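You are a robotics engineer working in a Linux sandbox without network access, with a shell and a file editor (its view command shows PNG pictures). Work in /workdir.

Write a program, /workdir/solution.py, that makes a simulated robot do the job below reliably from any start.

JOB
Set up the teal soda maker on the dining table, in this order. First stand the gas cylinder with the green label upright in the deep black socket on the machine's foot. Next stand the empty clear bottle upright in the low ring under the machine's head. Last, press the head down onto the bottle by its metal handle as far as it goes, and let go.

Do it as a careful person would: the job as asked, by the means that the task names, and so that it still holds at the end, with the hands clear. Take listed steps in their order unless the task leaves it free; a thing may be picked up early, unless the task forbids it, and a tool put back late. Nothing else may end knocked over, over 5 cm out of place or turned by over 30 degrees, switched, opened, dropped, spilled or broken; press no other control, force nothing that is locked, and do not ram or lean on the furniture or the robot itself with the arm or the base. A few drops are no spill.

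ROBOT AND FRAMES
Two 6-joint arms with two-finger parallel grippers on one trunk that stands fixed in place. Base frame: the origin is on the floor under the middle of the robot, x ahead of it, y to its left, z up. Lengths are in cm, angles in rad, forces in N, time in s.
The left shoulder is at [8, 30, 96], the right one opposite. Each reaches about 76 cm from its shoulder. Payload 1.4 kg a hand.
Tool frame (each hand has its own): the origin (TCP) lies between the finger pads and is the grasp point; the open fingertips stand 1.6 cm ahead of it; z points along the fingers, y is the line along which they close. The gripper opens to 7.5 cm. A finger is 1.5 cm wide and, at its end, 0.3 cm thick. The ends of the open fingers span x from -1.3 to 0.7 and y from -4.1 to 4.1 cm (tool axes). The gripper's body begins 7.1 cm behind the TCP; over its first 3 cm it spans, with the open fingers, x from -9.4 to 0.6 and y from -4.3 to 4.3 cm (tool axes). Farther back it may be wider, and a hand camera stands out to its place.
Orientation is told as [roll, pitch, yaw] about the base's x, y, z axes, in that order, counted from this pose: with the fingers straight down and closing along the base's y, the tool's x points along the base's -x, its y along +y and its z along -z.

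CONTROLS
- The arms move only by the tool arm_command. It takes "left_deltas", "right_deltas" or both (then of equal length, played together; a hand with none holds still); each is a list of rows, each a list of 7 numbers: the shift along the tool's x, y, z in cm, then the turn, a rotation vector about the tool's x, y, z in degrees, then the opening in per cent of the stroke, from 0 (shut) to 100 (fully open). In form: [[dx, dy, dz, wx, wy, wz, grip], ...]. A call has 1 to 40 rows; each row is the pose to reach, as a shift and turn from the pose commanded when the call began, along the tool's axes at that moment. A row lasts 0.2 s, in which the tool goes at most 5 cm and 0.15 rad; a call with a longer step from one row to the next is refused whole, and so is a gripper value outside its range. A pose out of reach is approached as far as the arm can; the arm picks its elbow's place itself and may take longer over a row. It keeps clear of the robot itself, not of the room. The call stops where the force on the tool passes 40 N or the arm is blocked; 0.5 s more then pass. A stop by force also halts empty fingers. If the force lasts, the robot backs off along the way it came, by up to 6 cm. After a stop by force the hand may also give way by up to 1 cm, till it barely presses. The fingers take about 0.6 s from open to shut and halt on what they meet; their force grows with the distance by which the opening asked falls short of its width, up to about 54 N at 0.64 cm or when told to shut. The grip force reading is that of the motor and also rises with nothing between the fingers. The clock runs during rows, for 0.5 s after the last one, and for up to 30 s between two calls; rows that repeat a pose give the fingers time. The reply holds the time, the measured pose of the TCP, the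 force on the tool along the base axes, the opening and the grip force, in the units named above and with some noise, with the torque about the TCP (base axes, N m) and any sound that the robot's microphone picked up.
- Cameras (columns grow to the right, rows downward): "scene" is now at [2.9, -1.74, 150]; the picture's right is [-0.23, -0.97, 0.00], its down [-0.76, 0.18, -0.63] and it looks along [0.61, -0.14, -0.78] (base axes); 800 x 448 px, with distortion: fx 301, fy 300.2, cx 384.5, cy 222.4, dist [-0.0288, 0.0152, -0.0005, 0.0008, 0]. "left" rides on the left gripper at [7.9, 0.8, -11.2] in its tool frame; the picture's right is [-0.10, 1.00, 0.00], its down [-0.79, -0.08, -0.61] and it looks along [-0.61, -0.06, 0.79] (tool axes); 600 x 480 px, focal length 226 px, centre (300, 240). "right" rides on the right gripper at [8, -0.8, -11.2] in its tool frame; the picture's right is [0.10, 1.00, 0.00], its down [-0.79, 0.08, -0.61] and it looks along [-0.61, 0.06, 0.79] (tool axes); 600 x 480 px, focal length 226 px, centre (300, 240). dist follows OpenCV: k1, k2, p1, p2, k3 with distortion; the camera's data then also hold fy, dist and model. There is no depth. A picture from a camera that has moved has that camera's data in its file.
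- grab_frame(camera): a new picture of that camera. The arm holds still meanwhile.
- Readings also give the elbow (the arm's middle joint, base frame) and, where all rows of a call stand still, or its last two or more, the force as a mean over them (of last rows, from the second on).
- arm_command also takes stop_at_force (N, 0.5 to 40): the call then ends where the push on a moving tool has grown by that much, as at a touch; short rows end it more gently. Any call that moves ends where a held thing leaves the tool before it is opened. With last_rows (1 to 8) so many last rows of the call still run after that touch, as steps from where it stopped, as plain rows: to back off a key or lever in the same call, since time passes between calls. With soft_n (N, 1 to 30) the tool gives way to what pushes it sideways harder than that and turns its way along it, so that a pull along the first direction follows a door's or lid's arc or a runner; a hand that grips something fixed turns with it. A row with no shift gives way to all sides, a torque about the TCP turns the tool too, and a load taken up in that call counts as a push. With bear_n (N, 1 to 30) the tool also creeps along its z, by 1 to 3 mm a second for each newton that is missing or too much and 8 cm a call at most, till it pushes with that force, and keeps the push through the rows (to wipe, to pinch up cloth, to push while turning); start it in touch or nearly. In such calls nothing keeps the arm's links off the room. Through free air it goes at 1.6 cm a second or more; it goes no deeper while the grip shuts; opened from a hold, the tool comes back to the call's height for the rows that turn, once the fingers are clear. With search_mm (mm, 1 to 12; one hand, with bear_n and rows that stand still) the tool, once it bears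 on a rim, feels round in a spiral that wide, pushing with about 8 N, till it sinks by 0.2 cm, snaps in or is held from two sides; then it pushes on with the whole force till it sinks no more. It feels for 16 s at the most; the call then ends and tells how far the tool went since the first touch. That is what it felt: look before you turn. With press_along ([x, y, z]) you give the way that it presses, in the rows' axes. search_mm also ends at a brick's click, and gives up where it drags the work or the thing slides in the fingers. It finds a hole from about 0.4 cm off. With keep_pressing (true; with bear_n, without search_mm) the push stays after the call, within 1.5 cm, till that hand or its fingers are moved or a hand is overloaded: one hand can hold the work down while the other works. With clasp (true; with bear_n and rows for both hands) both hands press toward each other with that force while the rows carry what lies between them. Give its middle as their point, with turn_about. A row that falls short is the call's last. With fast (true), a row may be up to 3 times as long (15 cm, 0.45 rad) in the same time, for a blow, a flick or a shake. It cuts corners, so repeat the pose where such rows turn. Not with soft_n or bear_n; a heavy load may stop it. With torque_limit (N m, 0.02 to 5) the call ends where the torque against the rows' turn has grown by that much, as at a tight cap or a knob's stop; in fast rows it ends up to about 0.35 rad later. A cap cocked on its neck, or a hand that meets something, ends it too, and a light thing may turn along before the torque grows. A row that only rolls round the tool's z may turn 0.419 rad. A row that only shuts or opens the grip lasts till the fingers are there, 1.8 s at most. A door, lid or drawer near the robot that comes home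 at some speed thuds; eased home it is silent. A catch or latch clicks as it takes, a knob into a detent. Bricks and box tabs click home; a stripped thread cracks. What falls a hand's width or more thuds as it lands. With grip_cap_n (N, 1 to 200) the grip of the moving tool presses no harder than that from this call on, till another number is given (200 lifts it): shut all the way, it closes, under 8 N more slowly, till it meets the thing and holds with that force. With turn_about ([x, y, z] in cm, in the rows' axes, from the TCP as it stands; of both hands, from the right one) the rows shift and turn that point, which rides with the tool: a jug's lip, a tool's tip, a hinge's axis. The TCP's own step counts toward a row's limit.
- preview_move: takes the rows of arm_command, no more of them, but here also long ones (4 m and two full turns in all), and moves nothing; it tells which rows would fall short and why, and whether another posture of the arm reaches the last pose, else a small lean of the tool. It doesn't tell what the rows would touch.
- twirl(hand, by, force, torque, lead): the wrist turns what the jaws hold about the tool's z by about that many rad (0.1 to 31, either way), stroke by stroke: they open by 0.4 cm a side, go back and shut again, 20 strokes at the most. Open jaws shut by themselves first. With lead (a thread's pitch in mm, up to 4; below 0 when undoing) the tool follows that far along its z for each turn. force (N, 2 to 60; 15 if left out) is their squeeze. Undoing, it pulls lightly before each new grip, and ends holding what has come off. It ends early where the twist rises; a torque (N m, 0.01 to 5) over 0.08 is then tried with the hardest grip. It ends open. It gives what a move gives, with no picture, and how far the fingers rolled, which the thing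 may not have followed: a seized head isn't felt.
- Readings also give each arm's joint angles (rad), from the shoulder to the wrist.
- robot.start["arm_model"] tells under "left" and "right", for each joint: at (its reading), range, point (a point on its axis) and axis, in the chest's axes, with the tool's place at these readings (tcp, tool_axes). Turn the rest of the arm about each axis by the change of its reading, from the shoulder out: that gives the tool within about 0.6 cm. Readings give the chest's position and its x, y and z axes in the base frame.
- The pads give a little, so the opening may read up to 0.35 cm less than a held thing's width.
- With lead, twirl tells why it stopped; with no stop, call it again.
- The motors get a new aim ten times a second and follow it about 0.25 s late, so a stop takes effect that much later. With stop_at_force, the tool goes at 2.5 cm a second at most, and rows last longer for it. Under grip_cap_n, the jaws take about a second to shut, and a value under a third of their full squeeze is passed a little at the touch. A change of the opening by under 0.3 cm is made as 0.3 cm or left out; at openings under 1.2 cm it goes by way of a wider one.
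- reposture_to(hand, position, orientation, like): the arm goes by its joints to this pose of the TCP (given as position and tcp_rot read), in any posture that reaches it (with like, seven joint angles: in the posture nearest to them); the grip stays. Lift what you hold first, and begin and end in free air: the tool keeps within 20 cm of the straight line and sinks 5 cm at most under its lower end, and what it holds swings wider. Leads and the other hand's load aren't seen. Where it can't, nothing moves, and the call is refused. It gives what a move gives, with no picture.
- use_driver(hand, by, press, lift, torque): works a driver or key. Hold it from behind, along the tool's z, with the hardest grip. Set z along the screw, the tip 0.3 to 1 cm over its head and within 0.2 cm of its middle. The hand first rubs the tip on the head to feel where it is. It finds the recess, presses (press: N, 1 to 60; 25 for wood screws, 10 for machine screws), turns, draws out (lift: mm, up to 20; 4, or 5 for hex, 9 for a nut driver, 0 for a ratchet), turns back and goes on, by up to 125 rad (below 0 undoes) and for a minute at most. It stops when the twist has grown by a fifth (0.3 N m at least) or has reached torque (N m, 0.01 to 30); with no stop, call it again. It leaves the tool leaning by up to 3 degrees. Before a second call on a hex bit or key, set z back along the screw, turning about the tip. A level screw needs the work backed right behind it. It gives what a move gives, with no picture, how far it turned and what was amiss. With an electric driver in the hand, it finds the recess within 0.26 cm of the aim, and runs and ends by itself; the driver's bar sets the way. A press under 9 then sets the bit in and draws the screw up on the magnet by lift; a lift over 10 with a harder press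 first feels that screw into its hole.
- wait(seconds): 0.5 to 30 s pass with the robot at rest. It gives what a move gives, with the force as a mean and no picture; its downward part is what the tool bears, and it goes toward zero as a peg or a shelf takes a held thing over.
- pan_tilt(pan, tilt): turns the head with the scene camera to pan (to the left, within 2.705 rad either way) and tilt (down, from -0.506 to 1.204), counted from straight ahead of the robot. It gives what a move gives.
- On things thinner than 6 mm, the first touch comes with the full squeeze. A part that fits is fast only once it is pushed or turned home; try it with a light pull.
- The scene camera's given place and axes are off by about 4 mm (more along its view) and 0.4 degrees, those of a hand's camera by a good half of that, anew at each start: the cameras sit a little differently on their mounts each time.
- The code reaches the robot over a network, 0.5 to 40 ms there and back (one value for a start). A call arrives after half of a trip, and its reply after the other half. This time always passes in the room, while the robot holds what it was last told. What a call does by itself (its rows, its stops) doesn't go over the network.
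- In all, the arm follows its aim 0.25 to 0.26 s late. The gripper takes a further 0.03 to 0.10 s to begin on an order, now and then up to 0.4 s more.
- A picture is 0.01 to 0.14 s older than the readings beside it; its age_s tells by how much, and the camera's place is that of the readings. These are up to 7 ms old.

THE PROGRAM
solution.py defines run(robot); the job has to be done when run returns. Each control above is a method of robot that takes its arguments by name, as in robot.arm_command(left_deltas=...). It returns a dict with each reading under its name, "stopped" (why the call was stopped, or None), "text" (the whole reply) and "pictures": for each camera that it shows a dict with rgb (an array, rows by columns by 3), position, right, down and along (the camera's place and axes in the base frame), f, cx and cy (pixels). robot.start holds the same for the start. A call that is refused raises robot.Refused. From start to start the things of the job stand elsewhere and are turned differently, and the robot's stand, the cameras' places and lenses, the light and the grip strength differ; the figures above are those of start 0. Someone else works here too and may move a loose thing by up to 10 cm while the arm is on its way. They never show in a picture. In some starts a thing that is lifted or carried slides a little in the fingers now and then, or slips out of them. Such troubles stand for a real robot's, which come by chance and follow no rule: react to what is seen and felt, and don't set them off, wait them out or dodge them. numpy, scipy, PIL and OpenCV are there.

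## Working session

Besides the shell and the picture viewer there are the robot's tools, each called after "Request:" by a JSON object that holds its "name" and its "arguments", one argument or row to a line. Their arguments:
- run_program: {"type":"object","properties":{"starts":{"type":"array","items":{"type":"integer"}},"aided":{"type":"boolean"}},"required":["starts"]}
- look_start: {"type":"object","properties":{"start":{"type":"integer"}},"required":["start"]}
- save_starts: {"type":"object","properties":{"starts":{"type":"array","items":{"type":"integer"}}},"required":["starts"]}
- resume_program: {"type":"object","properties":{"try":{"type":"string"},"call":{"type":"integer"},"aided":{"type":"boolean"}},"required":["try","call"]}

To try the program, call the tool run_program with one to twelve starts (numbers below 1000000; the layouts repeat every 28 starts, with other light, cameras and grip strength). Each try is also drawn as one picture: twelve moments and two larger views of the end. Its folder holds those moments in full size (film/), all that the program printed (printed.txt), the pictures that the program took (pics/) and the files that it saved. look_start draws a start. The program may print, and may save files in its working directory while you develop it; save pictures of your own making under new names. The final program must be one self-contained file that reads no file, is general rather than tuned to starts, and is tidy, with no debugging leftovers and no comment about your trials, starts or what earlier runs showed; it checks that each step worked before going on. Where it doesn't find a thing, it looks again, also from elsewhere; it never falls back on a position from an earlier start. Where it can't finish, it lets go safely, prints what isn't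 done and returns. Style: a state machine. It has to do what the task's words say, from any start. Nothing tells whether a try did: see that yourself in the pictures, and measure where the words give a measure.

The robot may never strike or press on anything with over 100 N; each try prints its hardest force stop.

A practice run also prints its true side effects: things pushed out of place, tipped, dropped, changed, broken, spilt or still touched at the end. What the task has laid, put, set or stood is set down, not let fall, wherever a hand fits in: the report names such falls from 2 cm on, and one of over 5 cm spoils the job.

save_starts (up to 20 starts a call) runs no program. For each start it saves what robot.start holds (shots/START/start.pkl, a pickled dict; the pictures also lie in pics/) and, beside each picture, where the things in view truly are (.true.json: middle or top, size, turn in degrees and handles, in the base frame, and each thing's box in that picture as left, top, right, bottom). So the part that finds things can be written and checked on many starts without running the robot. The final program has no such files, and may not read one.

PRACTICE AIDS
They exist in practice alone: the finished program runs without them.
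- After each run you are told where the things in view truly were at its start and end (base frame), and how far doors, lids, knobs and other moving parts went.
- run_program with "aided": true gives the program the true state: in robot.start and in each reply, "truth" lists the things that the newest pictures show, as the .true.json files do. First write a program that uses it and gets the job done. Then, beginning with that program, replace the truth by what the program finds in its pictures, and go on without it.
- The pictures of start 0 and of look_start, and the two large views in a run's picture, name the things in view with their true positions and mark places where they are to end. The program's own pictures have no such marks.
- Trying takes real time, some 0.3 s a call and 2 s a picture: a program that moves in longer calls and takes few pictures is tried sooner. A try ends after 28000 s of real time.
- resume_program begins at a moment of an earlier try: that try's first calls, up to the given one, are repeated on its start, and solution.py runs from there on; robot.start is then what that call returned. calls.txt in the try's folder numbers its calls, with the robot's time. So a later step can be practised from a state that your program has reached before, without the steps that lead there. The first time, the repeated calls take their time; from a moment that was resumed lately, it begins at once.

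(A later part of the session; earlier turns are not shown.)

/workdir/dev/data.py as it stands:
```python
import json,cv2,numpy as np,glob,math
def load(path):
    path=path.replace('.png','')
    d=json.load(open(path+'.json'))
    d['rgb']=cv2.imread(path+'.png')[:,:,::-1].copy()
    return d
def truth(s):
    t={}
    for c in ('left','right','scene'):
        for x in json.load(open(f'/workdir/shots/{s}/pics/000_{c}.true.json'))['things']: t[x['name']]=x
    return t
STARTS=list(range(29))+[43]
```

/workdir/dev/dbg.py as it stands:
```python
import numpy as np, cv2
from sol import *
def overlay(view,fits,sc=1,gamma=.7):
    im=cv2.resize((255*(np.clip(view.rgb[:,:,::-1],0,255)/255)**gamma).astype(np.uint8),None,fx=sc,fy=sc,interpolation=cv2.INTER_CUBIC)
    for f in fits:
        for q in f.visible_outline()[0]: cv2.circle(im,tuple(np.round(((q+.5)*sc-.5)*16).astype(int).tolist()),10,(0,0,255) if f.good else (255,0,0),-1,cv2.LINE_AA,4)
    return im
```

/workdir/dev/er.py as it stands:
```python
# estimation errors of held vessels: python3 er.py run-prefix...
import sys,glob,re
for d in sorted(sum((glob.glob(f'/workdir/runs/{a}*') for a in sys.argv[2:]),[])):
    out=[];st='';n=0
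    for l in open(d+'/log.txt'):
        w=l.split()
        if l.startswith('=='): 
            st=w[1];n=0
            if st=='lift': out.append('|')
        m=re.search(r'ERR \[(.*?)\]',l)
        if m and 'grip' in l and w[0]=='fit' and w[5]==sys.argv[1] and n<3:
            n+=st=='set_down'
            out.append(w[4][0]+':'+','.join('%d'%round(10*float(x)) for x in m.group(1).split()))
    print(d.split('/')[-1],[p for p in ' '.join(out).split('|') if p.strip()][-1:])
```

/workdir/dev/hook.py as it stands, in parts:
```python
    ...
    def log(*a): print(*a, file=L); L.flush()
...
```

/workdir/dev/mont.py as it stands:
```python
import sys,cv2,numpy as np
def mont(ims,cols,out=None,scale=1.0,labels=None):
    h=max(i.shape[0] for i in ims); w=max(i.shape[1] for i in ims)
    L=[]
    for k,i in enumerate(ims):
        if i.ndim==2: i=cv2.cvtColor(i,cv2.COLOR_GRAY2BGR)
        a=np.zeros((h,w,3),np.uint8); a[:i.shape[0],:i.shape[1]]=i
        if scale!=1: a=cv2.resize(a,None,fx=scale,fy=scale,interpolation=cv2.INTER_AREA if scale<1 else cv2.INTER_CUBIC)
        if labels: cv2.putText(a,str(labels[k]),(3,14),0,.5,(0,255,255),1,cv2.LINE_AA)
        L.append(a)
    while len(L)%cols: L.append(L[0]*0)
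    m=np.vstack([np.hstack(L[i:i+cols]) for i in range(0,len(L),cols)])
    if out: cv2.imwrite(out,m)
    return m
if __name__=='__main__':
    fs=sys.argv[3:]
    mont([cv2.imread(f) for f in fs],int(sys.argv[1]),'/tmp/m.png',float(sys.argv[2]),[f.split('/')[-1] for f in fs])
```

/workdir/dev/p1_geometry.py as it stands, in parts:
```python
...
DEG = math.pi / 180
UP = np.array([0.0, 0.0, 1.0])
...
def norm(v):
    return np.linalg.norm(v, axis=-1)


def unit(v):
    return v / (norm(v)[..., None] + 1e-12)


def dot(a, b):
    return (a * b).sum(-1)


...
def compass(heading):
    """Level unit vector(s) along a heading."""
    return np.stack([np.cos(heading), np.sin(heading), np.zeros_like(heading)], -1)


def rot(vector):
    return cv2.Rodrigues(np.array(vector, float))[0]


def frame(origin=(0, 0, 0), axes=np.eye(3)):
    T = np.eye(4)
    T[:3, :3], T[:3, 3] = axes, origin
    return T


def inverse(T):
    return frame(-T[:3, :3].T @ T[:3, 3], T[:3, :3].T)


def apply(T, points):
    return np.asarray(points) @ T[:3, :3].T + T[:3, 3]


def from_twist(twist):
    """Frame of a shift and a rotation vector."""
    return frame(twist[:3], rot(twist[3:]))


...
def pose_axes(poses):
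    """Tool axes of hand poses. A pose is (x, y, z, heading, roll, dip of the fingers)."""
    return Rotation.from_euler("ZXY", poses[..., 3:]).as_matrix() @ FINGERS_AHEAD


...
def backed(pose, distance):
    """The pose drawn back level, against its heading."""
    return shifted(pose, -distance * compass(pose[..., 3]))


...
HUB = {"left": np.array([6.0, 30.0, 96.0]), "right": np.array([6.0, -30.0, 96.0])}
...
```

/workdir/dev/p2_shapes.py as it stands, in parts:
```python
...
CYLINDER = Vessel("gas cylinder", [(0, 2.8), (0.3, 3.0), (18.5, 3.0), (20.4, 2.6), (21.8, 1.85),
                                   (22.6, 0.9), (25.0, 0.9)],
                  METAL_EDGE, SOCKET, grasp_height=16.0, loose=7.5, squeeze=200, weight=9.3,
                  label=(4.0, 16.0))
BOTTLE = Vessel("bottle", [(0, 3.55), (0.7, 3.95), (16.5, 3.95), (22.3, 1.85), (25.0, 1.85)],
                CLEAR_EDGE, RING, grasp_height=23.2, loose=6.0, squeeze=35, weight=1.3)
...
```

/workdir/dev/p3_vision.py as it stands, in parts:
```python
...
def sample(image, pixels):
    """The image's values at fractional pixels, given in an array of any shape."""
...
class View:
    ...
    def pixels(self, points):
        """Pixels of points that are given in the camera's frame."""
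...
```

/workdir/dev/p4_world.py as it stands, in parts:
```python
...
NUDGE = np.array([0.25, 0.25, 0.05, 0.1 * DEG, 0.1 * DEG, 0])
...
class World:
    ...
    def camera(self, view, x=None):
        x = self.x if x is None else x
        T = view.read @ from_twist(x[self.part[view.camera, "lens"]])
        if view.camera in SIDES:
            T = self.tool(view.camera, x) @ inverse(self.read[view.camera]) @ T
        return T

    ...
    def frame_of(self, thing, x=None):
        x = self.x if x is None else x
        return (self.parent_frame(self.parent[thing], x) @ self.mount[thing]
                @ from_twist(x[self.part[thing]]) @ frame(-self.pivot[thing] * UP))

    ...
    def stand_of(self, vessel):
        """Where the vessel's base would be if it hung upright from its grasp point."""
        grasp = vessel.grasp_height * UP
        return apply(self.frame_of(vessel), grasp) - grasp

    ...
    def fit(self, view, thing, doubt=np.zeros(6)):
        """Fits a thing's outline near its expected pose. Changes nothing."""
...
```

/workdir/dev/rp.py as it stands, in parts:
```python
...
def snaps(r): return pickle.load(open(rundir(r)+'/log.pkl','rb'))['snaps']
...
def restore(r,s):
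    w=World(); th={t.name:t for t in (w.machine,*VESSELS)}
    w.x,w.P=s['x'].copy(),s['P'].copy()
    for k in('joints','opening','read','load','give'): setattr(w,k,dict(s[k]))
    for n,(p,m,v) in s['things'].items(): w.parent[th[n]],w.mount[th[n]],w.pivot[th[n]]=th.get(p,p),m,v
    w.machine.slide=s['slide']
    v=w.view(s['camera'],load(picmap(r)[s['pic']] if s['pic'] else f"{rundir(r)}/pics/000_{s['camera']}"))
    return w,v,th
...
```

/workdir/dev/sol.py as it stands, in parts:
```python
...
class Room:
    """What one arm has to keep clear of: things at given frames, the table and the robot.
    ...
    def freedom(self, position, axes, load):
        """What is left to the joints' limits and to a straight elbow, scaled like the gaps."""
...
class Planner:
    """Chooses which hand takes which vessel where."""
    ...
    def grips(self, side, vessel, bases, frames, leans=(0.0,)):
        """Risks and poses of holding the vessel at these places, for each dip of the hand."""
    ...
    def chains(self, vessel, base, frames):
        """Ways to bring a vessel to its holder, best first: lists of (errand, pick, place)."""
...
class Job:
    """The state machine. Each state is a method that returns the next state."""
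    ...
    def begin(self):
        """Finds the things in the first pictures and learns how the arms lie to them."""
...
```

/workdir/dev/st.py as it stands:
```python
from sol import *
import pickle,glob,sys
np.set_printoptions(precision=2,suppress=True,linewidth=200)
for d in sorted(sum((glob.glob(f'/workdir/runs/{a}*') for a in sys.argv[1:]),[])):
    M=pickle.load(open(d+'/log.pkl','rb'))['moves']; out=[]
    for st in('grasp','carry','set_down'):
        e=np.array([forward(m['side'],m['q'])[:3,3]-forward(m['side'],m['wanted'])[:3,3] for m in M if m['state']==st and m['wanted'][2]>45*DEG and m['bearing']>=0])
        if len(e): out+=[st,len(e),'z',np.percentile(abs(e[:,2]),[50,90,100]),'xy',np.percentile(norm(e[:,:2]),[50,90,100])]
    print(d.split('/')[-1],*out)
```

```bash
        for turn, tilt in ((0, 0.9), (0.5, 1.0), (-0.5, 1.0), (0, 0.7)):
            x, y = world.frame_of(self.machine)[:2, 3] if world.knows(self.machine) else (1, 0)
            self.robot.pan_tilt(pan=math.atan2(y, x) + turn, tilt=tilt)
            yield self.grab("scene")
        for arm in self.arms.values():
            if world.knows(self.machine) and not world.held_by(arm.side):
                yield self.grab(arm.side)
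                self.rest(arm)
                yield self.grab(arm.side)

    def still_there(self, doubt):
        """Looks with the hand's camera whether the errand's vessel stands where it did."""
        world, vessel = self.world, self.errand.vessel
        before = world.stand_of(vessel)
        if not self.look(self.arm.side, {vessel: doubt})[vessel].good:
            world.forget(vessel)
            return False
        return norm(world.stand_of(vessel) - before) < 2.5

    def check_hold(self, camera=None):
        """Looks how the vessel sits in the fingers."""
        self.look(camera or self.arm.side, {self.errand.vessel: 0.1 * SLIDE}, SLIDE)

    # ---- poses and ways

    @property
    def target(self):
        """Where the errand's vessel is to stand."""
        if self.errand.spot is None:
            return apply(self.world.frame_of(self.machine), self.errand.vessel.holder.floor)
        return self.world.ground_under(self.errand.spot)

    @property
    def handle_top(self):
        """Where the handle's top is while the head is up."""
        return apply(self.world.frame_of(self.machine), self.machine.HANDLE_TOP)

    def grip_pose(self, heading=None):
        """The pose in which the errand's hand takes its vessel."""
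        world, (side, vessel, dip, _) = self.world, self.errand
        room = Room(world, side, world.standing(but=vessel), vessel.loose, other_arm=False)
        (risk,), (pose,) = room.best_grips(vessel, world.stand_of(vessel)[None], dip)
        if not np.isfinite(risk):
            raise Setback(f"the {side} hand cannot take the {vessel.name} this way")
        return pose if heading is None else np.r_[pose[:3], heading, pose[4:]]

    def holding_pose(self, base, heading):
        """The pose that holds the vessel upright with its base at a point."""
        hand = inverse(self.world.in_hand(self.errand.vessel))
        return to_pose(frame(base, rot((heading - to_pose(hand)[3]) * UP)) @ hand)

    def upright_pose(self):
        """The pose that holds the vessel upright where its base is now meant to be."""
        held = from_pose(self.arm.pose) @ self.world.in_hand(self.errand.vessel)
        return self.holding_pose(held[:3, 3], self.arm.pose[3])

    def carrying_room(self):
        world, (side, vessel, _, _) = self.world, self.errand
        return Room(world, side, world.standing(), world.opening[side],
                    (vessel, world.in_hand(vessel)))

    def choose_drop(self):
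        """Chooses the heading and the lean with which the held vessel is set down."""
        world, (side, vessel, _, spot), target = self.world, self.errand, self.target
        swings = np.arange(-100, 101, 2.5) * DEG
        ahead = math.atan2(*(target - HUB[side])[1::-1])
        poses = np.array([self.holding_pose(target, ahead + swing) for swing in swings])
        ways = []
        for lean in vessel.holder.leans if spot is None else [0.0]:
            room = Room(world, side, world.standing(), vessel.opening_at(lean))
            risk = room.grip_risk(room.leaned(poses, target, lean), vessel.weight) + swings ** 2
            ways.append((risk.min() + LEAN_COST * lean, ahead + swings[risk.argmin()], lean))
        risk, self.heading, self.lean = min(ways)
        if not np.isfinite(risk):
            raise Setback(f"the {vessel.name} cannot be set down from this grip")

    def way_down(self, aside):
        """Corner poses that lower the vessel onto its target, base first, and then right it."""
        vessel, room = self.errand.vessel, self.carrying_room()
        height, lean = ((vessel.holder.entry, vessel.holder.leans[-1])
                        if self.errand.spot is None else (CARRY_HEIGHT, 0.0))
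        leans = np.array([lean, lean, self.lean])
        heights = np.array([height, vessel.radius * lean + 0.3, vessel.radius * self.lean])
        bases = self.target + aside + heights[:, None] * UP
        poses = np.array([self.holding_pose(base, self.heading) for base in bases])
        return room.leaned(poses, bases, leans)

EOF
sed -n '/    def lookout/,$p' old/p7_job.py >> p7_job.py
python3 - <<'EOF'
from ed import ed
ed('hook.py',"round(e.dip / DEG), e.target)","round(e.dip / DEG), e.spot)",
"recover put_back stand_up","recover check_seat give_up stand_up",
"trim=a.trim,","trim=a.trim, cmd=joints_for(s, a.command[:3, 3], a.command[:3, :3])[0],",
"(w.parent[t], w.mount[t], w.pivot[t])","(getattr(w.parent[t], 'name', w.parent[t]), w.mount[t], w.pivot[t])",
"out = [w.parent[thing], T","out = [getattr(w.parent[thing], 'name', w.parent[thing]), T",
"if name == 'approach' else ()))","if name == 'approach' else (round(job.heading / DEG), round(job.lean / DEG)) if name == 'set_down' else ()))",
"S['states'].count('lift'))","S['states'].count('lift'), 'slide %.1f' % w.machine.slide)")
ed('rp.py',"=p,m,v","=th.get(p,p),m,v")
ed('t3.py',('        e=j.errand; g=','mont(ims'),
'''        e=j.errand; g=j.grip_pose(); out=[]
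        for l in e.vessel.holder.leans if e.spot is None else [0.]:
            R_=Room(w,e.side,w.standing(but=e.vessel),e.vessel.opening_at(l),other_arm=False); r,p=R_.best_grips(e.vessel,j.target[None],e.dip,l); out.append((r[0],l,p[0]))
        r,l,p=min(out,key=lambda o:o[0]); el=lambda p:round(joints_for(e.side,p[:3],pose_axes(p))[0][2]/DEG)
        print('   ',e.side,e.vessel.name,'dip',round(e.dip/DEG),apply(inverse(M),j.target)[:2],'pick hd',round((g[3]-mh)/DEG),'el',el(g),'place hd',round((p[3]-mh)/DEG),'el',el(R_.leaned(p,j.target,l)),'lean',round(l/DEG),'risk %.1f'%r,'%.1fs'%(time.time()-t0))
        w.put(e.vessel,frame(j.target),NUDGE)
''')
EOF
sh build.sh dev; time python3 t3.py 0 8 13 15
```

```text
0 213 3.9 [0.55, 1.18] [-22.3  -5.6]
    left bottle dip 15 [ 9.9 20. ] pick hd -59 el 142 place hd -9 el 105 lean 0 risk 0.0 11.5s
    right gas cylinder dip 15 [-8.1 17. ] pick hd 15 el 72 place hd 46 el 96 lean 0 risk 0.8 8.9s
    left gas cylinder dip 15 [-8.2  0. ] pick hd -17 el 154 place hd -64 el 128 lean 0 risk 1.4 1.4s
    left bottle dip 8 [7.5 0. ] pick hd -9 el 111 place hd -80 el 64 lean 0 risk 2.2 2.1s
    press left 1.1 (array([-0.4,  6.2, 43.9]), array([-85.,   0.,   0.]))
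    press right 6.6 (array([-1.7,  6.7, 43.9]), array([-20.,  -0.,  -8.]))
8 213 3.8 [0.77, 1.04] [-23.7  -1.8]
    left bottle dip 15 [-8. 20.] pick hd -50 el 143 place hd -11 el 137 lean 0 risk 0.0 5.6s
    right gas cylinder dip 15 [-8.2  0. ] pick hd 14 el 49 place hd -29 el 70 lean 0 risk 8.7 3.5s
    left bottle dip 0 [7.5 0. ] pick hd -11 el 148 place hd -78 el 52 lean 0 risk 2.6 2.5s
    press left 1.5 (array([-0.3,  6.2, 43.9]), array([-75.,   0.,   0.]))
    press right 8.8 (array([-1.7,  6.8, 43.9]), array([-15.,  -0., -15.]))
13 213 4.0 [0.74, 0.38] [-25.  -8.]
    no way was found to bring the gas cylinder to its place
15 213 3.9 [0.27, 1.33] [-27.2  -3.3]
    left bottle dip 15 [-8.2 19.9] pick hd 23 el 150 place hd 45 el 77 lean 0 risk 0.0 3.9s
    left gas cylinder dip 8 [-8.2  0. ] pick hd 15 el 42 place hd -33 el 86 lean 0 risk 5.4 2.3s
    left bottle dip 0 [7.5 0. ] pick hd 45 el 90 place hd -24 el 35 lean 7 risk 25.5 2.1s
    press left 5.9 (array([-1.7,  6.8, 43.9]), array([-15.,  -0.,  -8.]))
    press right inf None
real	1m36.890s
user	1m37.500s
sys	0m1.176s
```

```bash
cd /workdir/dev; cat > t11.py <<'EOF'
from dbg import *
import pickle,sys
np.set_printoptions(precision=2,suppress=True,linewidth=200)
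d=pickle.load(open(f'../shots/13/start.pkl','rb'))
class R: start=d; Refused=KeyError
j=Job(R); j.begin(); w=j.world; b=w.stand_of(CYLINDER); print(b,w.frame_of(w.machine)[:3,3],w.x[w.part['right','base']],w.x[w.part['right','zero']]/DEG, norm((b-HUB['right'])[:2]))
room=Room(w,'right',{},7.5,other_arm=False); h=math.atan2(*(b-HUB['right'])[1::-1])
for gh in (13,16,17.5):
  for dip in (-15,-8,0,8):
    print(gh,dip,[(room.freedom(p[:,:3],pose_axes(p),0)[0,1].round(2).item(),room.freedom(p[:,:3],pose_axes(p),9.3)[0,1].round(2).item()) for p in [backed(np.array([[*(b+gh*UP),h,0,dip*DEG]]),s) for s in (0,.7,1.2)]])
P=Planner(w,j.spots); print(P.grips('right',CYLINDER,b[None],{})[0].T, len(P.chains(CYLINDER,b,{})))
import json,glob
for s in range(28):
    t={t['name']:t for t in json.load(open(glob.glob(f'../shots/{s}/pics/*scene.true.json')[0]))} if 1 else 0
    print(s,round(float(norm((np.array(t['gas cylinder']['centre'])-HUB['right'])[:2])),1) if 'gas cylinder' in t else None,end='; ')
EOF
python3 t11.py
```

```text
[ 82.32 -17.88  76.19] [63.49 -3.81 76.19] [-1.34 -0.12 -0.18 -0.   -0.    0.  ] [ 0.35 -0.7  -0.23 -4.72  0.5  -3.19] 77.27776998794509
13 -15 [(-2.71, -2.71), (-0.91, -0.91), (-0.21, -0.21)]
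13 -8 [(-1.4, -1.4), (-0.24, -0.24), (0.18, 0.1)]
13 0 [(-1.72, -1.72), (-0.37, -0.37), (0.11, 0.05)]
13 8 [(-4.49, -4.49), (-2.02, -2.02), (-0.85, -0.85)]
16 -15 [(-1.54, -1.54), (-0.3, -0.3), (0.15, 0.08)]
16 -8 [(-0.9, -0.9), (0.03, 0.0), (0.32, 0.21)]
16 0 [(-1.61, -1.61), (-0.32, -0.32), (0.14, 0.07)]
16 8 [(-5.13, -5.13), (-2.45, -2.45), (-1.14, -1.14)]
17.5 -15 [(-1.22, -1.22), (-0.16, -0.16), (0.23, 0.14)]
17.5 -8 [(-0.8, -0.8), (0.06, 0.02), (0.35, 0.24)]
17.5 0 [(-1.72, -1.72), (-0.37, -0.37), (0.11, 0.05)]
17.5 8 [(-5.75, -5.75), (-2.9, -2.9), (-1.45, -1.45)]
[[219.7   inf   inf   inf   inf]] 7Traceback (most recent call last):
  File "/workdir/dev/t11.py", line 14, in <module>
    t={t['name']:t for t in json.load(open(glob.glob(f'../shots/{s}/pics/*scene.true.json')[0]))} if 1 else 0
       ~^^^^^^^^
TypeError: string indices must be integers, not 'str'
```

Request:
{"name": "run_program", "arguments": {
  "starts": [2,3,6,7,8,15],
  "aided": true
}}

```text
start 2: the program ran to its end; ended at 529 s after 397 calls; force stops 0; side effects: none; picture: runs/012_start2/film.png
truly, at the start (base frame, cm): gas cylinder middle [76.9, -8.0, 88.5], turned -90.0 degrees; gas cylinder bay top [49.8, 6.0, 78.2], turned 180.0 degrees; soda bottle middle [35.4, -15.9, 88.5], turned 89.0 degrees; soda maker head middle [57.7, 6.8, 118.7], slid to 0.09 (shut 0.0, open 13.1); soda maker middle [58.0, 6.0, 99.7], turned 180.0 degrees
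truly, at the end (base frame, cm): gas cylinder middle [50.1, 5.7, 90.7], turned -129.0 degrees; gas cylinder bay top [49.8, 6.0, 78.2], turned -180.0 degrees; soda bottle middle [65.1, 6.1, 90.7], turned 73.0 degrees; soda bottle seat top [65.5, 6.0, 78.2], turned -180.0 degrees; soda maker head middle [57.7, 6.8, 105.7], slid to 13.1 (shut 0.0, open 13.1); soda maker middle [58.0, 6.0, 99.7], turned -180.0 degrees; fizz key middle [65.5, 6.4, 107.9], slid to -0.0 (shut 0.0, open 0.3)
truly, parts that move: soda maker head slides from 0 (shut) to 131 (open) mm: 0.9 at the start, 0.9 to 131 on the way, 131 at the end; fizz key slides from 0 (shut) to 3 (open) mm: -0 at the start, -0 to -0 on the way, -0 at the end
check_head: the head is not all the way down
check_head: the head is not all the way down
check_head: the head is not all the way down
check_head: the head is not all the way down
Not done: the head is not down.
calls 397 cpu 46 grasps 3 slide 1.4

start 3: the program ran to its end; ended at 359 s after 282 calls; force stops 0; side effects: none; picture: runs/012_start3/film.png
truly, at the start (base frame, cm): gas cylinder middle [76.9, -13.0, 88.5], turned -90.0 degrees; gas cylinder bay top [49.8, 1.0, 78.2], turned 180.0 degrees; soda bottle middle [29.3, -9.3, 88.5], turned -123.0 degrees; soda bottle seat top [65.5, 1.0, 78.2], turned 180.0 degrees; soda maker head middle [57.7, 1.8, 118.7], slid to 0.09 (shut 0.0, open 13.1); soda maker middle [58.0, 1.0, 99.7], turned 180.0 degrees
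truly, at the end (base frame, cm): gas cylinder middle [49.9, 1.0, 90.7], turned -133.0 degrees; gas cylinder bay top [49.8, 1.0, 78.2], turned -180.0 degrees; soda bottle middle [65.5, 1.1, 90.7], turned -141.0 degrees; soda bottle seat top [65.5, 1.0, 78.2], turned -180.0 degrees; soda maker head middle [57.7, 1.8, 105.7], slid to 13.1 (shut 0.0, open 13.1); soda maker middle [58.0, 1.0, 99.7], turned -180.0 degrees; fizz key middle [65.5, 1.4, 107.9], slid to -0.0 (shut 0.0, open 0.3)
truly, parts that move: soda maker head slides from 0 (shut) to 131 (open) mm: 0.9 at the start, 0.9 to 131 on the way, 131 at the end; fizz key slides from 0 (shut) to 3 (open) mm: -0 at the start, -0 to -0 on the way, -0 at the end
Done.
calls 282 cpu 36 grasps 3 slide 12.9

start 6: the program ran to its end; ended at 408 s after 326 calls; force stops 0; side effects: none; picture: runs/012_start6/film.png
truly, at the start (base frame, cm): gas cylinder middle [76.9, -18.0, 88.5], turned -90.0 degrees; gas cylinder bay top [49.8, -4.0, 78.2], turned 180.0 degrees; soda bottle middle [34.5, -12.0, 88.5], turned 101.0 degrees; soda bottle seat top [65.5, -4.0, 78.2], turned 180.0 degrees; soda maker head middle [57.7, -3.2, 118.7], slid to 0.09 (shut 0.0, open 13.1); soda maker middle [58.0, -4.0, 99.7], turned 180.0 degrees
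truly, at the end (base frame, cm): gas cylinder middle [50.0, -4.2, 90.7], turned -133.0 degrees; gas cylinder bay top [49.8, -4.0, 78.2], turned -180.0 degrees; soda bottle middle [65.4, -3.3, 90.7], turned 82.0 degrees; soda bottle seat top [65.5, -4.0, 78.2], turned -180.0 degrees; soda maker head middle [57.7, -3.2, 105.7], slid to 13.1 (shut 0.0, open 13.1); soda maker middle [58.0, -4.0, 99.7], turned -180.0 degrees; fizz key middle [65.5, -3.6, 107.9], slid to -0.0 (shut 0.0, open 0.3)
truly, parts that move: soda maker head slides from 0 (shut) to 131 (open) mm: 0.9 at the start, 0.9 to 131 on the way, 131 at the end; fizz key slides from 0 (shut) to 3 (open) mm: -0 at the start, -0 to -0 on the way, -0 at the end
lift: the gas cylinder left the right hand
Done.
calls 326 cpu 37 grasps 4 slide 12.9

start 7: the program ran to its end; ended at 363 s after 290 calls; force stops 0; side effects: none; picture: runs/012_start7/film.png
truly, at the start (base frame, cm): gas cylinder middle [76.9, -8.0, 88.5], turned -90.0 degrees; gas cylinder bay top [49.8, 6.0, 78.2], turned 180.0 degrees; soda bottle middle [31.4, -12.7, 88.5], turned -162.0 degrees; soda maker head middle [57.7, 6.8, 118.7], slid to 0.09 (shut 0.0, open 13.1); soda maker middle [58.0, 6.0, 99.7], turned 180.0 degrees
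truly, at the end (base frame, cm): gas cylinder middle [50.2, 5.9, 90.7], turned -130.0 degrees; gas cylinder bay top [49.8, 6.0, 78.2], turned 180.0 degrees; soda bottle middle [65.6, 6.0, 90.7], turned -178.0 degrees; soda bottle seat top [65.5, 6.0, 78.2], turned 180.0 degrees; soda maker head middle [57.7, 6.8, 105.7], slid to 13.1 (shut 0.0, open 13.1); soda maker middle [58.0, 6.0, 99.7], turned 180.0 degrees; fizz key middle [65.5, 6.4, 107.9], slid to -0.0 (shut 0.0, open 0.3)
truly, parts that move: soda maker head slides from 0 (shut) to 131 (open) mm: 0.9 at the start, 0.9 to 131 on the way, 131 at the end; fizz key slides from 0 (shut) to 3 (open) mm: -0 at the start, -0 to -0 on the way, -0 at the end
Done.
calls 290 cpu 36 grasps 3 slide 11.5

start 8: the program ran to its end; ended at 490 s after 371 calls; force stops 0; side effects: none; picture: runs/012_start8/film.png
truly, at the start (base frame, cm): gas cylinder middle [76.9, -13.0, 88.5], turned -90.0 degrees; gas cylinder bay top [49.8, 1.0, 78.2], turned 180.0 degrees; soda bottle middle [33.9, -0.8, 88.5], turned -139.0 degrees; soda maker head middle [57.7, 1.8, 118.7], slid to 0.09 (shut 0.0, open 13.1); soda maker middle [58.0, 1.0, 99.7], turned 180.0 degrees
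truly, at the end (base frame, cm): gas cylinder middle [49.9, 1.0, 90.7], turned -132.0 degrees; gas cylinder bay top [49.8, 1.0, 78.2], turned 180.0 degrees; soda bottle middle [64.9, 1.2, 90.7], turned -167.0 degrees; soda bottle seat top [65.5, 1.0, 78.2], turned 180.0 degrees; soda maker head middle [57.7, 1.8, 105.7], slid to 13.1 (shut 0.0, open 13.1); soda maker middle [58.0, 1.0, 99.7], turned 180.0 degrees
truly, parts that move: soda maker head slides from 0 (shut) to 131 (open) mm: 0.9 at the start, 0.9 to 131 on the way, 131 at the end; fizz key slides from 0 (shut) to 3 (open) mm: -0 at the start, -0 to -0 on the way, -0 at the end
check_head: the head is not all the way down
check_head: the head is not all the way down
check_head: the head is not all the way down
check_head: the head is not all the way down
Not done: the head is not down.
calls 371 cpu 46 grasps 3 slide 4.3

start 15: the program ran to its end; ended at 386 s after 300 calls; force stops 0; side effects: none; picture: runs/012_start15/film.png
truly, at the start (base frame, cm): gas cylinder middle [66.4, -14.1, 88.5], turned -135.0 degrees; gas cylinder bay top [57.1, 15.0, 78.2], turned 135.0 degrees; soda bottle middle [41.1, 26.4, 88.5], turned -159.0 degrees; soda bottle seat top [68.2, 3.9, 78.2], turned 135.0 degrees; soda maker head middle [63.3, 10.0, 118.7], slid to 0.09 (shut 0.0, open 13.1); soda maker middle [62.9, 9.2, 99.7], turned 135.0 degrees; ballpoint pen middle [75.7, -8.1, 76.5], turned -87.0 degrees; dining chair middle [58.0, -8.5, 42.4], turned 135.0 degrees; fizz key middle [68.5, 4.2, 121.0], slid to -0.0 (shut 0.0, open 0.3)
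truly, at the end (base frame, cm): gas cylinder middle [57.0, 15.1, 90.7], turned 180.0 degrees; gas cylinder bay top [57.1, 15.0, 78.2], turned 135.0 degrees; soda bottle middle [68.0, 4.7, 90.7], turned 149.0 degrees; soda bottle seat top [68.3, 4.0, 78.2], turned 135.0 degrees; soda maker head middle [63.3, 10.1, 105.7], slid to 13.1 (shut 0.0, open 13.1); soda maker middle [63.0, 9.3, 99.7], turned 135.0 degrees; fizz key middle [68.6, 4.3, 107.9], slid to -0.0 (shut 0.0, open 0.3)
truly, parts that move: soda maker head slides from 0 (shut) to 131 (open) mm: 0.9 at the start, 0.9 to 131 on the way, 131 at the end; fizz key slides from 0 (shut) to 3 (open) mm: -0 at the start, -0 to -0 on the way, -0 at the end
press: the left arm was stopped in row 4 (left hand): the arm was blocked (hand on something outside); the commanded pose is now the measured one
Done.
calls 300 cpu 36 grasps 3 slide 12.9
```

```bash
cd /workdir/dev; python3 st.py 012; python3 er.py bot 012; python3 er.py gas 012; cat > t12.py <<'EOF'
from rp import *
ims=[]
for d in sorted(sum((glob.glob(f'/workdir/runs/{a}*') for a in sys.argv[1:]),[])):
    r=d.split('/')[-1]; S=snaps(r); ch=[s for s in S if s['state']=='check_head']
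    if not ch: continue
    for s in [ch[0]]+[s for s in S if s['camera']=='scene' and s['pic']>ch[0]['pic']][:1]+[s for s in S if s['camera']=='scene' and s['state']=='survey' and s['pic']<ch[0]['pic']][-1:]:
        w,v,th=restore(r,s); o=[]
        for w.machine.slide in (0,3,6,9,11,12,13):
            f=w.fit(v,w.machine); o.append('%d/%d'%(100*f.support,f.count))
        print(r,s['pic'],v.camera,*o)
        if v.camera!='scene': ims.append(overlay(v,[f],.75))
mont(ims[:6],3,'/tmp/m.png')
EOF
python3 t12.py 012
```

```text
012_start15 grasp 16 z [0.11 0.33 0.49] xy [0.08 0.13 0.2 ] carry 51 z [0.1  0.21 0.97] xy [0.07 0.16 0.29] set_down 18 z [0.13 0.51 0.69] xy [0.11 0.32 0.36]
012_start2 grasp 18 z [0.12 0.25 0.72] xy [0.11 0.18 0.19] carry 58 z [0.11 0.3  0.54] xy [0.1  0.21 0.39] set_down 41 z [0.16 0.49 0.99] xy [0.09 0.16 0.21]
012_start3 grasp 19 z [0.17 0.32 0.39] xy [0.07 0.13 0.16] carry 53 z [0.09 0.19 0.43] xy [0.09 0.16 0.27] set_down 38 z [0.25 0.43 0.7 ] xy [0.09 0.17 0.43]
012_start6 grasp 27 z [0.14 0.35 0.64] xy [0.08 0.16 0.24] carry 62 z [0.1  0.49 1.67] xy [0.1  0.26 0.44] set_down 46 z [0.18 0.54 0.88] xy [0.07 0.17 0.5 ]
012_start7 grasp 22 z [0.08 0.25 0.43] xy [0.09 0.21 0.25] carry 53 z [0.11 0.35 0.67] xy [0.1  0.22 0.32] set_down 37 z [0.16 0.41 0.9 ] xy [0.08 0.17 0.26]
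012_start8 grasp 26 z [0.25 0.4  0.54] xy [0.08 0.15 0.23] carry 44 z [0.12 0.25 0.51] xy [0.1  0.16 0.32] set_down 31 z [0.17 0.63 1.17] xy [0.07 0.16 0.19]
012_start15 [' l:0,2,2 s:1,2,2 l:4,-2,3 s:2,-1,3 l:4,-3,5 l:4,-4,5']
012_start2 [' l:4,2,2 s:3,3,2 l:3,2,1 s:3,2,2 l:0,-2,2 s:0,1,4 s:0,1,2 l:2,-2,4']
012_start3 [' l:3,-2,0 s:3,-3,0 l:2,-3,-2 s:2,-3,-1 l:-1,-1,2 s:-1,0,4 s:-1,0,4 l:-1,-3,3']
012_start6 [' l:4,1,4 s:4,1,3 l:4,0,3 s:3,0,3 l:1,-4,4 s:1,-4,5 s:1,-5,4 l:2,-6,4']
012_start7 [' l:2,2,1 s:2,2,2 l:1,2,1 s:1,2,2 l:1,-2,2 s:1,1,3 s:1,1,2 l:1,-2,2']
012_start8 [' l:2,0,1 s:1,0,1 l:2,0,1 s:2,1,0 l:0,-1,4 s:0,-4,4 s:1,-5,4 l:0,-3,6']
012_start15 [' l:-1,2,-1 s:0,2,1 l:-2,2,-1 l:0,-2,-2 l:1,-1,-2 ']
012_start2 [' r:-1,3,2 s:-1,2,2 r:-1,0,2 s:-1,0,2 r:5,-6,2 s:0,0,0 l:-1,1,0 s:-3,1,1 ']
012_start3 [' r:0,1,0 s:1,1,1 r:0,-1,1 s:0,0,1 r:-1,1,1 l:-1,3,3 l:-1,2,2 r:0,1,2 ']
012_start6 [' r:-3,-1,-1 s:-1,1,0 r:0,-2,1 s:2,0,0 r:1,-4,1 l:0,0,2 l:0,-2,2 r:0,0,2 ']
012_start7 [' r:-1,1,0 s:0,1,1 r:0,1,1 s:0,0,0 r:-2,-3,2 s:-3,-1,2 l:-2,0,1 s:-2,0,2 ']
012_start8 [' r:2,-2,1 s:2,0,-1 r:0,0,-2 s:1,0,-2 r:1,-2,0 l:0,-1,0 l:-1,-2,0 r:-1,0,0 ']
012_start15 300 left 49/204 49/204 49/204 49/204 49/204 49/204 49/204
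012_start15 278 scene 38/286 38/280 39/278 41/277 42/277 44/275 53/275
012_start2 299 left 52/204 52/204 52/204 52/204 52/204 52/204 52/204
012_start2 302 scene 45/322 47/317 47/316 49/314 51/313 55/315 58/310
012_start2 261 scene 57/321 48/316 47/315 46/313 46/313 46/314 46/310
012_start3 282 left 46/207 46/207 46/207 46/207 46/207 46/207 46/207
012_start3 248 scene 53/307 46/306 43/306 42/306 42/305 42/306 42/300
012_start6 326 left 51/209 51/209 51/209 51/209 51/210 50/214 50/217
012_start6 293 scene 55/285 51/278 50/276 47/275 46/275 46/277 46/273
012_start7 290 left 56/210 56/210 56/210 56/210 56/210 56/210 56/210
012_start7 255 scene 59/319 50/314 49/313 48/311 48/311 48/312 48/308
012_start8 271 left 55/207 55/207 55/207 55/207 55/207 55/207 55/207
012_start8 274 scene 44/290 45/284 46/284 48/281 54/281 56/283 59/278
012_start8 240 scene 58/292 48/286 46/286 45/284 45/285 45/286 45/281
```

View /tmp/m.png

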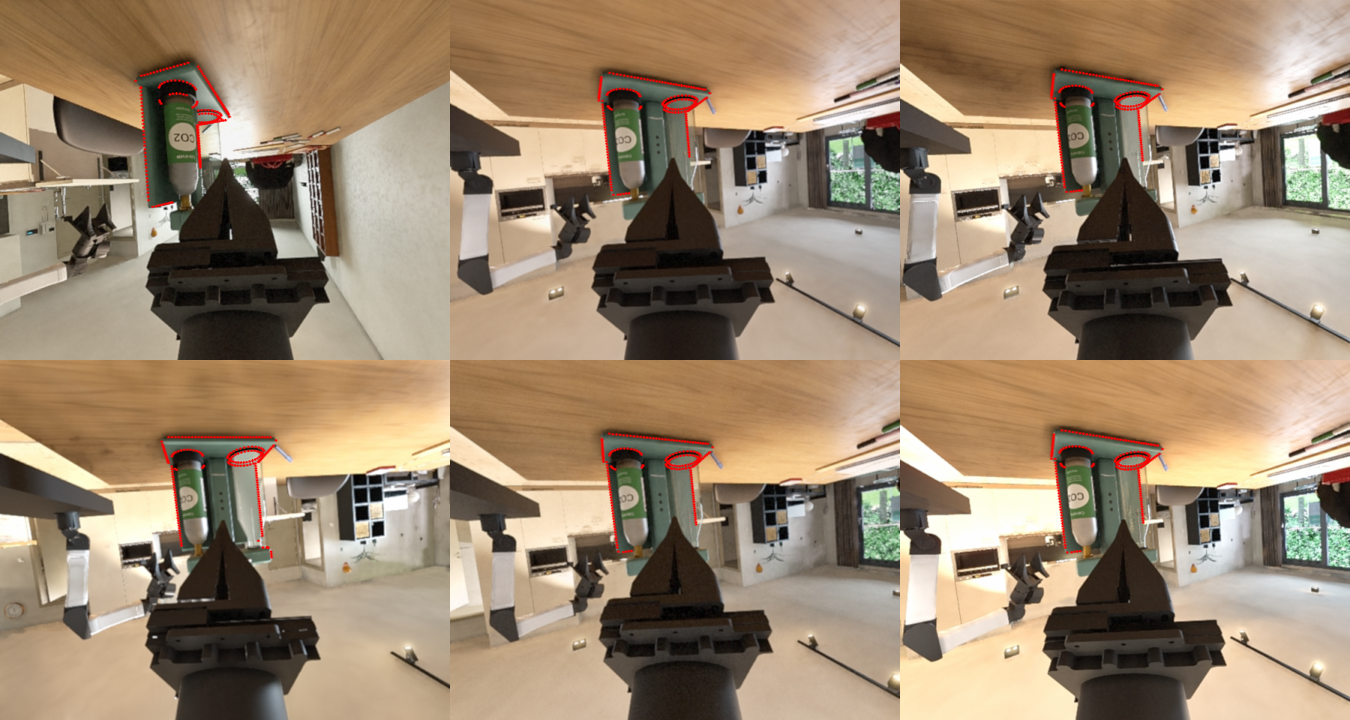

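```bash
cd /workdir/dev; cat > t13.py <<'EOF'
# mean unwrapped picture of the bottle's sides at the true pose
from rp import *
acc={}
Z=np.arange(0.1,26,0.1); O=np.arange(-1.0,1.01,0.02)
for d in sorted(sum((glob.glob(f'/workdir/runs/{a}*') for a in sys.argv[1:]),[])):
    r=d.split('/')[-1]
    for s in snaps(r):
        if s['thing']!='bottle' or s['camera']!='left' or s['state'] not in('let_go','check_seat','approach','grasp') or 'soda bottle' not in s['fresh']: continue
        w,v,th=restore(r,s); tm=s['truth']['soda maker']; Mt=frame([*tm['centre'][:2],76],rot((tm['yaw']-180)*DEG*UP))
        B=w.frame_of(w.machine)@frame(apply(inverse(Mt),s['truth']['soda bottle']['centre'])-12.5*UP); C=inverse(w.camera(v))@B; eye=inverse(C)[:3,3]
        dist=norm(eye[:2]); key='ring' if s['state'] in('let_go','check_seat') else 'far' if dist>22 else 'mid' if dist>14.5 else 'near'
        f=w.fit(v,BOTTLE,NUDGE); Tf=f.expected@from_twist(f.twist[:6]); ef=inverse(Tf)[:3,3]
        acc.setdefault(key,[]).append([norm(ef[:2])-dist,ef[2]-eye[2],*f.twist[6:]])
        rr=np.interp(Z,BOTTLE.heights,BOTTLE.radii); sl=np.gradient(rr,Z); cos=np.clip((rr-sl*(Z-eye[2]))/dist,-1,1)
        for sg in(-1,1):
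            out=compass(math.atan2(eye[1],eye[0])+sg*np.arccos(cos)); P=(rr[:,None]+O)[...,None]*out[:,None]+Z[:,None,None]*UP
            lat=unit(np.cross(eye,UP)); sh=lat*dot(lat,apply(inverse(C)@Tf,15*UP))
            im=sample(v.rgb,v.pixels(apply(C,P+sh))); ok=sample(v.usable,v.pixels(apply(C,P+sh)))>.99
            g=norm(np.gradient(im,axis=1)); acc.setdefault(key+'_im',[]).append([g/(g+.7)*ok,ok])
ims=[]
for k in('ring','far','mid','near'):
    print(k,len(acc[k]),np.mean(acc[k],0),np.std(acc[k],0)); a,n=np.sum(acc[k+'_im'],0); m=a/(n+1)
    print('  peak',[(int(z),round(float(O[m[(Z>z-1)&(Z<z+1)].mean(0).argmax()]),2)) for z in range(2,25,2)])
    im=cv2.cvtColor(cv2.resize(np.clip(m*330,0,255).astype(np.uint8)[::-1],None,fx=2,fy=2),cv2.COLOR_GRAY2BGR); im[::8,101]=(0,0,255); ims.append(im)
mont(ims,4,'/tmp/m.png')
EOF
python3 t13.py 008 012
```

```text
ring 12 [ 0.16 -0.03  0.69  0.01] [0.5  0.05 1.28 0.01]
  peak [(2, 0.04), (4, 0.06), (6, 0.06), (8, 0.06), (10, 0.06), (12, 0.04), (14, 0.04), (16, 0.02), (18, 0.2), (20, -0.22), (22, -0.24), (24, -0.22)]
far 29 [ 0.42 -0.05 -0.34 -0.  ] [0.26 0.13 1.94 0.02]
  peak [(2, -0.62), (4, -0.08), (6, -0.1), (8, -0.06), (10, -0.08), (12, -0.08), (14, -0.08), (16, -0.06), (18, 0.12), (20, 0.14), (22, 0.04), (24, -0.02)]
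mid 58 [ 0.32 -0.08  0.32  0.01] [0.32 0.12 0.81 0.02]
  peak [(2, -1.0), (4, -1.0), (6, -1.0), (8, 0.08), (10, -0.14), (12, -0.1), (14, -0.08), (16, -0.08), (18, 0.02), (20, -0.02), (22, -0.02), (24, -0.04)]
near 29 [ 0.25 -0.07  0.03  0.  ] [0.28 0.09 0.51 0.01]
  peak [(2, -1.0), (4, -1.0), (6, -1.0), (8, -1.0), (10, -1.0), (12, -0.42), (14, -0.1), (16, -0.1), (18, -0.08), (20, -0.04), (22, -0.08), (24, -0.1)]
```

View /tmp/m.png

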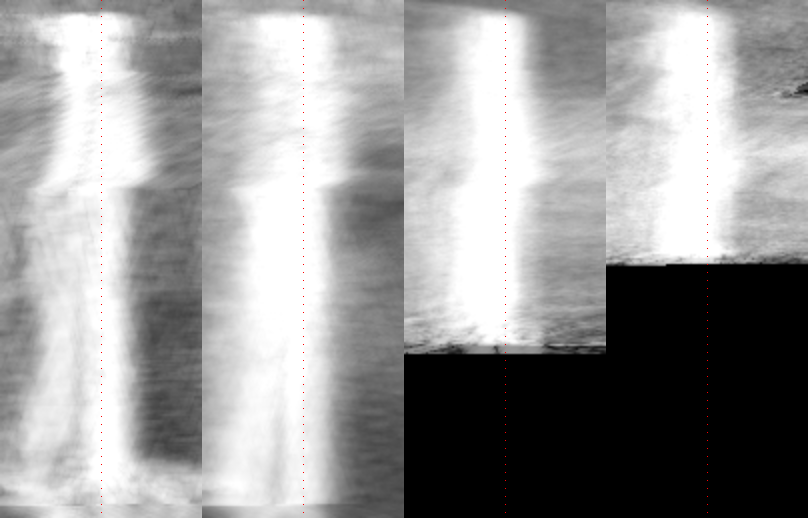

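```bash
cd /workdir/dev; cat > pr.sh <<'EOF'
for d in ../runs/$1*; do echo -n "${d##*/}: "; awk '/== press/{f=1;next} /== /{if(f)exit} f' $d/log.txt | grep ' m ' | sed 's/.* b\(-\?[0-9]*\)\.[0-9] .*Fz \([-0-9.]*\) (\([^,]*\),.*/\1:\3/' | tr '\n' ' '; echo; done
EOF
sh pr.sh 012; ./lg 012_start15 255 282 | grep -v ' mac ' | cut -c1-170; ./lg 012_start6 74 100 | cut -c1-170
```

```text
012_start15: -2:0.17 -4:0.17 -6:0.18 -8:0.18 -10:0.19 -12:0.62 -14:2.66 -14:5.44 -14:7.79 -14:10.66 -14:13.1 -16:13.1 -18:13.1 -20:13.1 -22:13.1 -24:13.1 -26:13.1 
012_start2: -2:0.14 -4:0.14 -6:0.15 -8:0.15 -10:0.16 -12:0.17 -14:0.88 -14:1.85 -14:3.07 -14:4.16 -14:5.23 -14:6.32 -14:7.23 -14:8.29 -14:9.52 -14:10.74 -14:11.9 -14:13.05 -16:13.1 -18:13.1 -20:13.1 -22:13.1 -24:13.1 -26:13.1 0:13.1 0:13.1 
012_start3: -2:0.14 -4:0.14 -6:0.34 -8:1.0 -8:2.32 -8:3.72 -8:5.12 -8:6.32 -8:7.57 -8:8.59 -8:9.59 -8:10.65 -8:11.63 -8:12.54 -8:13.1 -10:13.1 -12:13.1 -14:13.1 -16:13.1 -18:13.1 -20:13.1 0:13.1 0:13.1 
012_start6: -2:0.15 -4:0.15 -6:0.16 -8:0.16 -10:0.25 -12:1.52 -12:3.41 -12:5.11 -12:6.81 -12:8.05 -12:9.4 -12:10.83 -12:12.33 -12:13.1 -14:13.1 -16:13.1 -18:13.1 -20:13.1 -22:13.1 -24:13.1 0:13.1 0:13.1 
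012_start7: -2:0.14 -4:0.75 -4:1.66 -4:2.75 -4:3.48 -4:4.38 -4:5.34 -4:6.4 -4:7.11 -4:7.61 -4:7.98 -6:9.16 -6:10.76 -6:12.34 -6:13.1 -8:13.1 -10:13.1 -12:13.1 -14:13.1 -16:13.1 -18:13.1 0:13.1 0:13.1 
012_start8: -2:0.12 -4:0.13 -6:0.13 -8:0.45 -10:1.8 -10:3.6 -10:5.5 -10:7.2 -10:8.69 -10:10.04 -10:11.43 -10:12.76 -12:13.1 -14:13.1 -16:13.1 -18:13.1 -20:13.1 -22:13.1 0:13.1 0:13.1 
 m 255 l 6 [67.6 15.1 119.9] err [0.18 0.09 0.59] b-2.0 w 0.0 Fz 3.3 (0.17, [62.9, 9.2, 99.7])
 m 256 l 4 [67.6 15. 119.8] err [0.11 0.05 1.43] b-4.0 w 0.0 Fz 3.2 (0.17, [62.9, 9.2, 99.7])
 m 257 l 4 [67.6 15.1 119.7] err [0.12 0.16 1.39] b-6.0 w 0.0 Fz 5.0 (0.18, [62.9, 9.2, 99.7])
 m 258 l 4 [67.6 15.1 119.6] err [0.13 0.17 1.35] b-8.0 w 0.0 Fz 8.3 (0.18, [62.9, 9.2, 99.7])
 m 259 l 4 [67.6 15.2 119.5] err [0.14 0.24 1.42] b-10.0 w 0.0 Fz 14.7 (0.19, [62.9, 9.2, 99.7])
 m 260 l 4 [67.6 15.2 118.9] err [0.14 0.18 0.89] b-12.0 w 0.0 Fz 12.6 (0.62, [62.9, 9.2, 99.7])
 m 261 l 4 [67.6 15.1 116.7] err [0.14 0.1 -0.7] b-14.0 w 0.0 Fz 14.8 (2.66, [62.9, 9.2, 99.7])
 m 262 l 9 [67.6 15. 114.] err [0.1 0.04 -1.26] b-14.0 w 0.0 Fz 14.7 (5.44, [62.9, 9.2, 99.7])
 m 263 l 11 [67.6 15.1 111.6] err [0.13 0.08 -0.9] b-14.0 w 0.0 Fz 14.4 (7.79, [62.9, 9.2, 99.7])
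 m 264 l 10 [67.6 15. 108.7] err [0.13 0.05 -1.46] b-14.0 w 0.0 Fz 13.9 (10.66, [62.9, 9.2, 99.7])
 m 265 l 12 [67.6 15. 106.3] err [0.13 0.05 -0.93] b-14.0 w 0.0 Fz 13.7 (13.1, [62.9, 9.2, 99.7])
 m 266 l 7 [67.5 15. 106.] err [0.09 0.05 0.52] b-16.0 w 0.0 Fz 18.9 (13.1, [62.9, 9.2, 99.7])
 m 267 l 4 [67.5 15.1 105.9] err [0.14 0.1 0.52] b-18.0 w 0.0 Fz 21.4 (13.1, [62.9, 9.2, 99.7])
 m 268 l 4 [67.5 15. 105.7] err [0.15 0.03 0.35] b-20.0 w 0.0 Fz 21.5 (13.1, [62.9, 9.2, 99.7])
 m 269 l 4 [67.6 15. 105.2] err [0.17 0.05 -0.02] b-22.0 w 0.0 Fz 24.3 (13.1, [62.9, 9.2, 99.7])
 m 270 l 4 [67.6 15. 105.1] err [0.19 0.04 -0.04] b-24.0 w 0.0 Fz 26.8 (13.1, [62.9, 9.2, 99.7])
 !! 271 stopped in row 4 (left hand): the arm was blocked (hand on something outside); the commanded pose is now the measured one t the tool's z of: [2.269, -1.745]
chest position: [0.0, 0.0, 96.0]
chest axes: [[1.0, 0.0, 0.0], [0.0, 1.0, 0.0], [0.0, 0.0, 1.0]]
head pan, tilt: [0.148, 0.901]
stops so far: 1
stopped in row 4 (left hand): the arm was blocked (hand on something outside); the commanded pose is now the measured one
 m 271 l 4 [67.7 15.2 107.2] err [0.33 0.25 2.1] b-26.0 w 0.0 Fz 1.1 (13.1, [62.9, 9.2, 99.7])
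 XX Setback('the left arm was stopped in row 4 (left hand): the arm was blocked (hand on something outside); the commanded pose is now the measured one')
== recover call 271 t 343.2
 m 272 l 4 [67.7 15.2 106.9] err [-0.05 -0.02 -0.31] b0.0 w 0.0 Fz 1.1 T [6.9 0.3 2.2] 0
 m 275 l 21 [35.1 35.7 105.2] err [0.3 0.45 0.55] b0.0 w 0.0 Fz -2.8 T [6.8 0.3 2.2] 0
== survey call 275 t 350.9
== choose call 278 t 353.0
== reach_handle call 278 t 353.0
 m 279 l 1 [35. 35.8 105.7] err [0.21 0.55 1.07] b0.0 w 0.0 Fz 3.2 T [6.8 0.3 2.2] 0
 m 280 l 21 [66.5 15.1 108.7] err [-0.8 0.13 -0.78] b0.0 w 0.0 Fz -1.0 T [6.8 0.3 2.2] 0
 m 74 r 4 [77. -17.7 92.4] err [0.09 -0.03 0.01] b0.0 w 7.51 Fz 0.6 T [18.9 -14. 0.] 0
 m 75 r 4 [77.1 -17.6 92.4] err [0.12 0.04 0.] b0.0 w 6.02 Fz 1.3 T [18.9 -14. 0.] 0
 m 76 r 3 [77.1 -17.7 92.4] err [0.13 -0. 0.] b0.0 w 5.92 Fz 1.0 T [18.9 -14. 0.] 0
 m 77 r 8 [77.2 -17.6 93.] err [0.23 0.08 0.58] b8.4 w 5.92 Fz -7.9 T [18.9 -14. 0.] 0
== lift call 77 t 105.2
 m 78 r 4 [77. -17.6 93.2] err [0.39 0.07 -0.56] b9.3 w 5.92 Fz -11.2 T [18.8 -14. 0.] 1
 !! 79 stopped in row 4 (right hand): the held thing left the tool; the commanded pose is now the measured one 
right joints allow a turn about the tool's z of: [1.92, -1.92]
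chest position: [-0.0, -0.01, 95.99]
chest axes: [[1.0, 0.0, 0.0], [0.0, 1.0, 0.0], [0.0, 0.0, 1.0]]
head pan, tilt: [-0.066, 0.901]
stopped in row 4 (right hand): the held thing left the tool; the commanded pose is now the measured one
 m 79 r 4 [77.4 -17.6 110.9] err [0.76 0.08 15.74] b9.3 w 0.0 Fz -0.5 T [18.5 -14. 0.] 0
 XX Setback('the gas cylinder left the right hand')
== recover call 79 t 108.5
 m 80 r 4 [77.4 -17.6 110.9] err [-0. -0.01 -0.01] b0.0 w 7.51 Fz 0.0 T [18.5 -14. 0.] 0
 fit 0.56/325 d0.5 82 scene mac [56.99 -3.51 76.18] 0.5
 fit 0.50/174 d0.6 82 scene gas table [18.63 -14.06 0.] tilt [-0.04 -0.] ERR [0.12 -0.06 0.] tt 0
 fit 0.68/167 d0.6 82 scene bot table [4.3 19.6 0.02] tilt [0. 0.04] ERR [0.5 -0.4 0.02] tt 0
 m 83 r 24 [35.1 -36. 104.9] err [0.02 0.05 -0.11] b0.0 w 7.51 Fz -1.8 T [18.5 -14. 0.] 0
== survey call 83 t 117.5
 fit 0.58/325 d0.4 86 scene mac [57. -3.51 76.18] 0.5
 fit 0.48/188 d0.2 86 scene gas table [18.61 -14.03 0.01] tilt [-0.04 -0.] ERR [0.1 -0.04 0.01] tt 0
 fit 0.67/167 d0.5 86 scene bot table [4.32 19.62 0.02] tilt [0.01 0.07] ERR [0.52 -0.37 0.02] tt 0
== choose call 86 t 119.6
== approach call 86 t 119.6 right gas cylinder dip 15 None
 m 87 r 1 [35.1 -36. 104.9] err [-0.03 -0.02 -0.11] b0.0 w 7.51 Fz -0.4 T [18.5 -14. 0.] 0
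 m 88 r 14 [57.8 -21.9 98.1] err [0.05 -0.03 0.12] b0.0 w 7.51 Fz -2.3 T [18.5 -14. 0.] 0
 fit 0.73/51 d1.7 90 right mac [57.02 -3.5 76.2] 0.5
 fit 0.53/191 d1.2 90 right gas table [18.31 -13.99 -0.01] tilt [-0.03 0.] ERR [-0.19 0.01 -0.01] tt 0
 m 91 r 9 [68.4 -19.4 92.1] err [-0.13 0. -0.19] b0.0 w 7.51 Fz 2.1 T [18.5 -14. 0.] 0
== grasp call 91 t 129.9
 BAD 0.79/21 d0.6 93 right mac [57.02 -3.5 76.21] 0.5
 fit 0.59/157 d1.0 93 right gas table [18.52 -13.99 -0.02] tilt [-0.03 0.01] ERR [0.01 0.01 -0.02] tt 0
 m 94 r 4 [72.4 -18.8 92.8] err [0.16 -0.05 0.43] b0.0 w 7.51 Fz -0.1 T [18.5 -14. 0.] 0
 m 95 r 4 [72.2 -18.7 92.3] err [-0.02 0. -0.04] b0.0 w 7.51 Fz 1.7 T [18.5 -14. 0.] 0
 BAD 0.86/19 d0.7 97 right mac [57.03 -3.5 76.2] 0.5
 fit 0.57/120 d0.9 97 right gas table [18.34 -13.97 -0.03] tilt [-0.04 0.03] ERR [-0.17 0.04 -0.03] tt 0
 m 98 r 5 [76.4 -17.7 92.5] err [-0.01 0.08 0.2] b0.0 w 7.51 Fz -0.1 T [18.5 -14. 0.] 0
 BAD 0.88/13 d0.6 100 right mac [57.03 -3.5 76.2] 0.5
 fit 0.59/75 d0.8 100 right gas table [18.39 -13.91 -0.02] tilt [-0.03 0.07] ERR [-0.12 0.1 -0.02] tt 0
```

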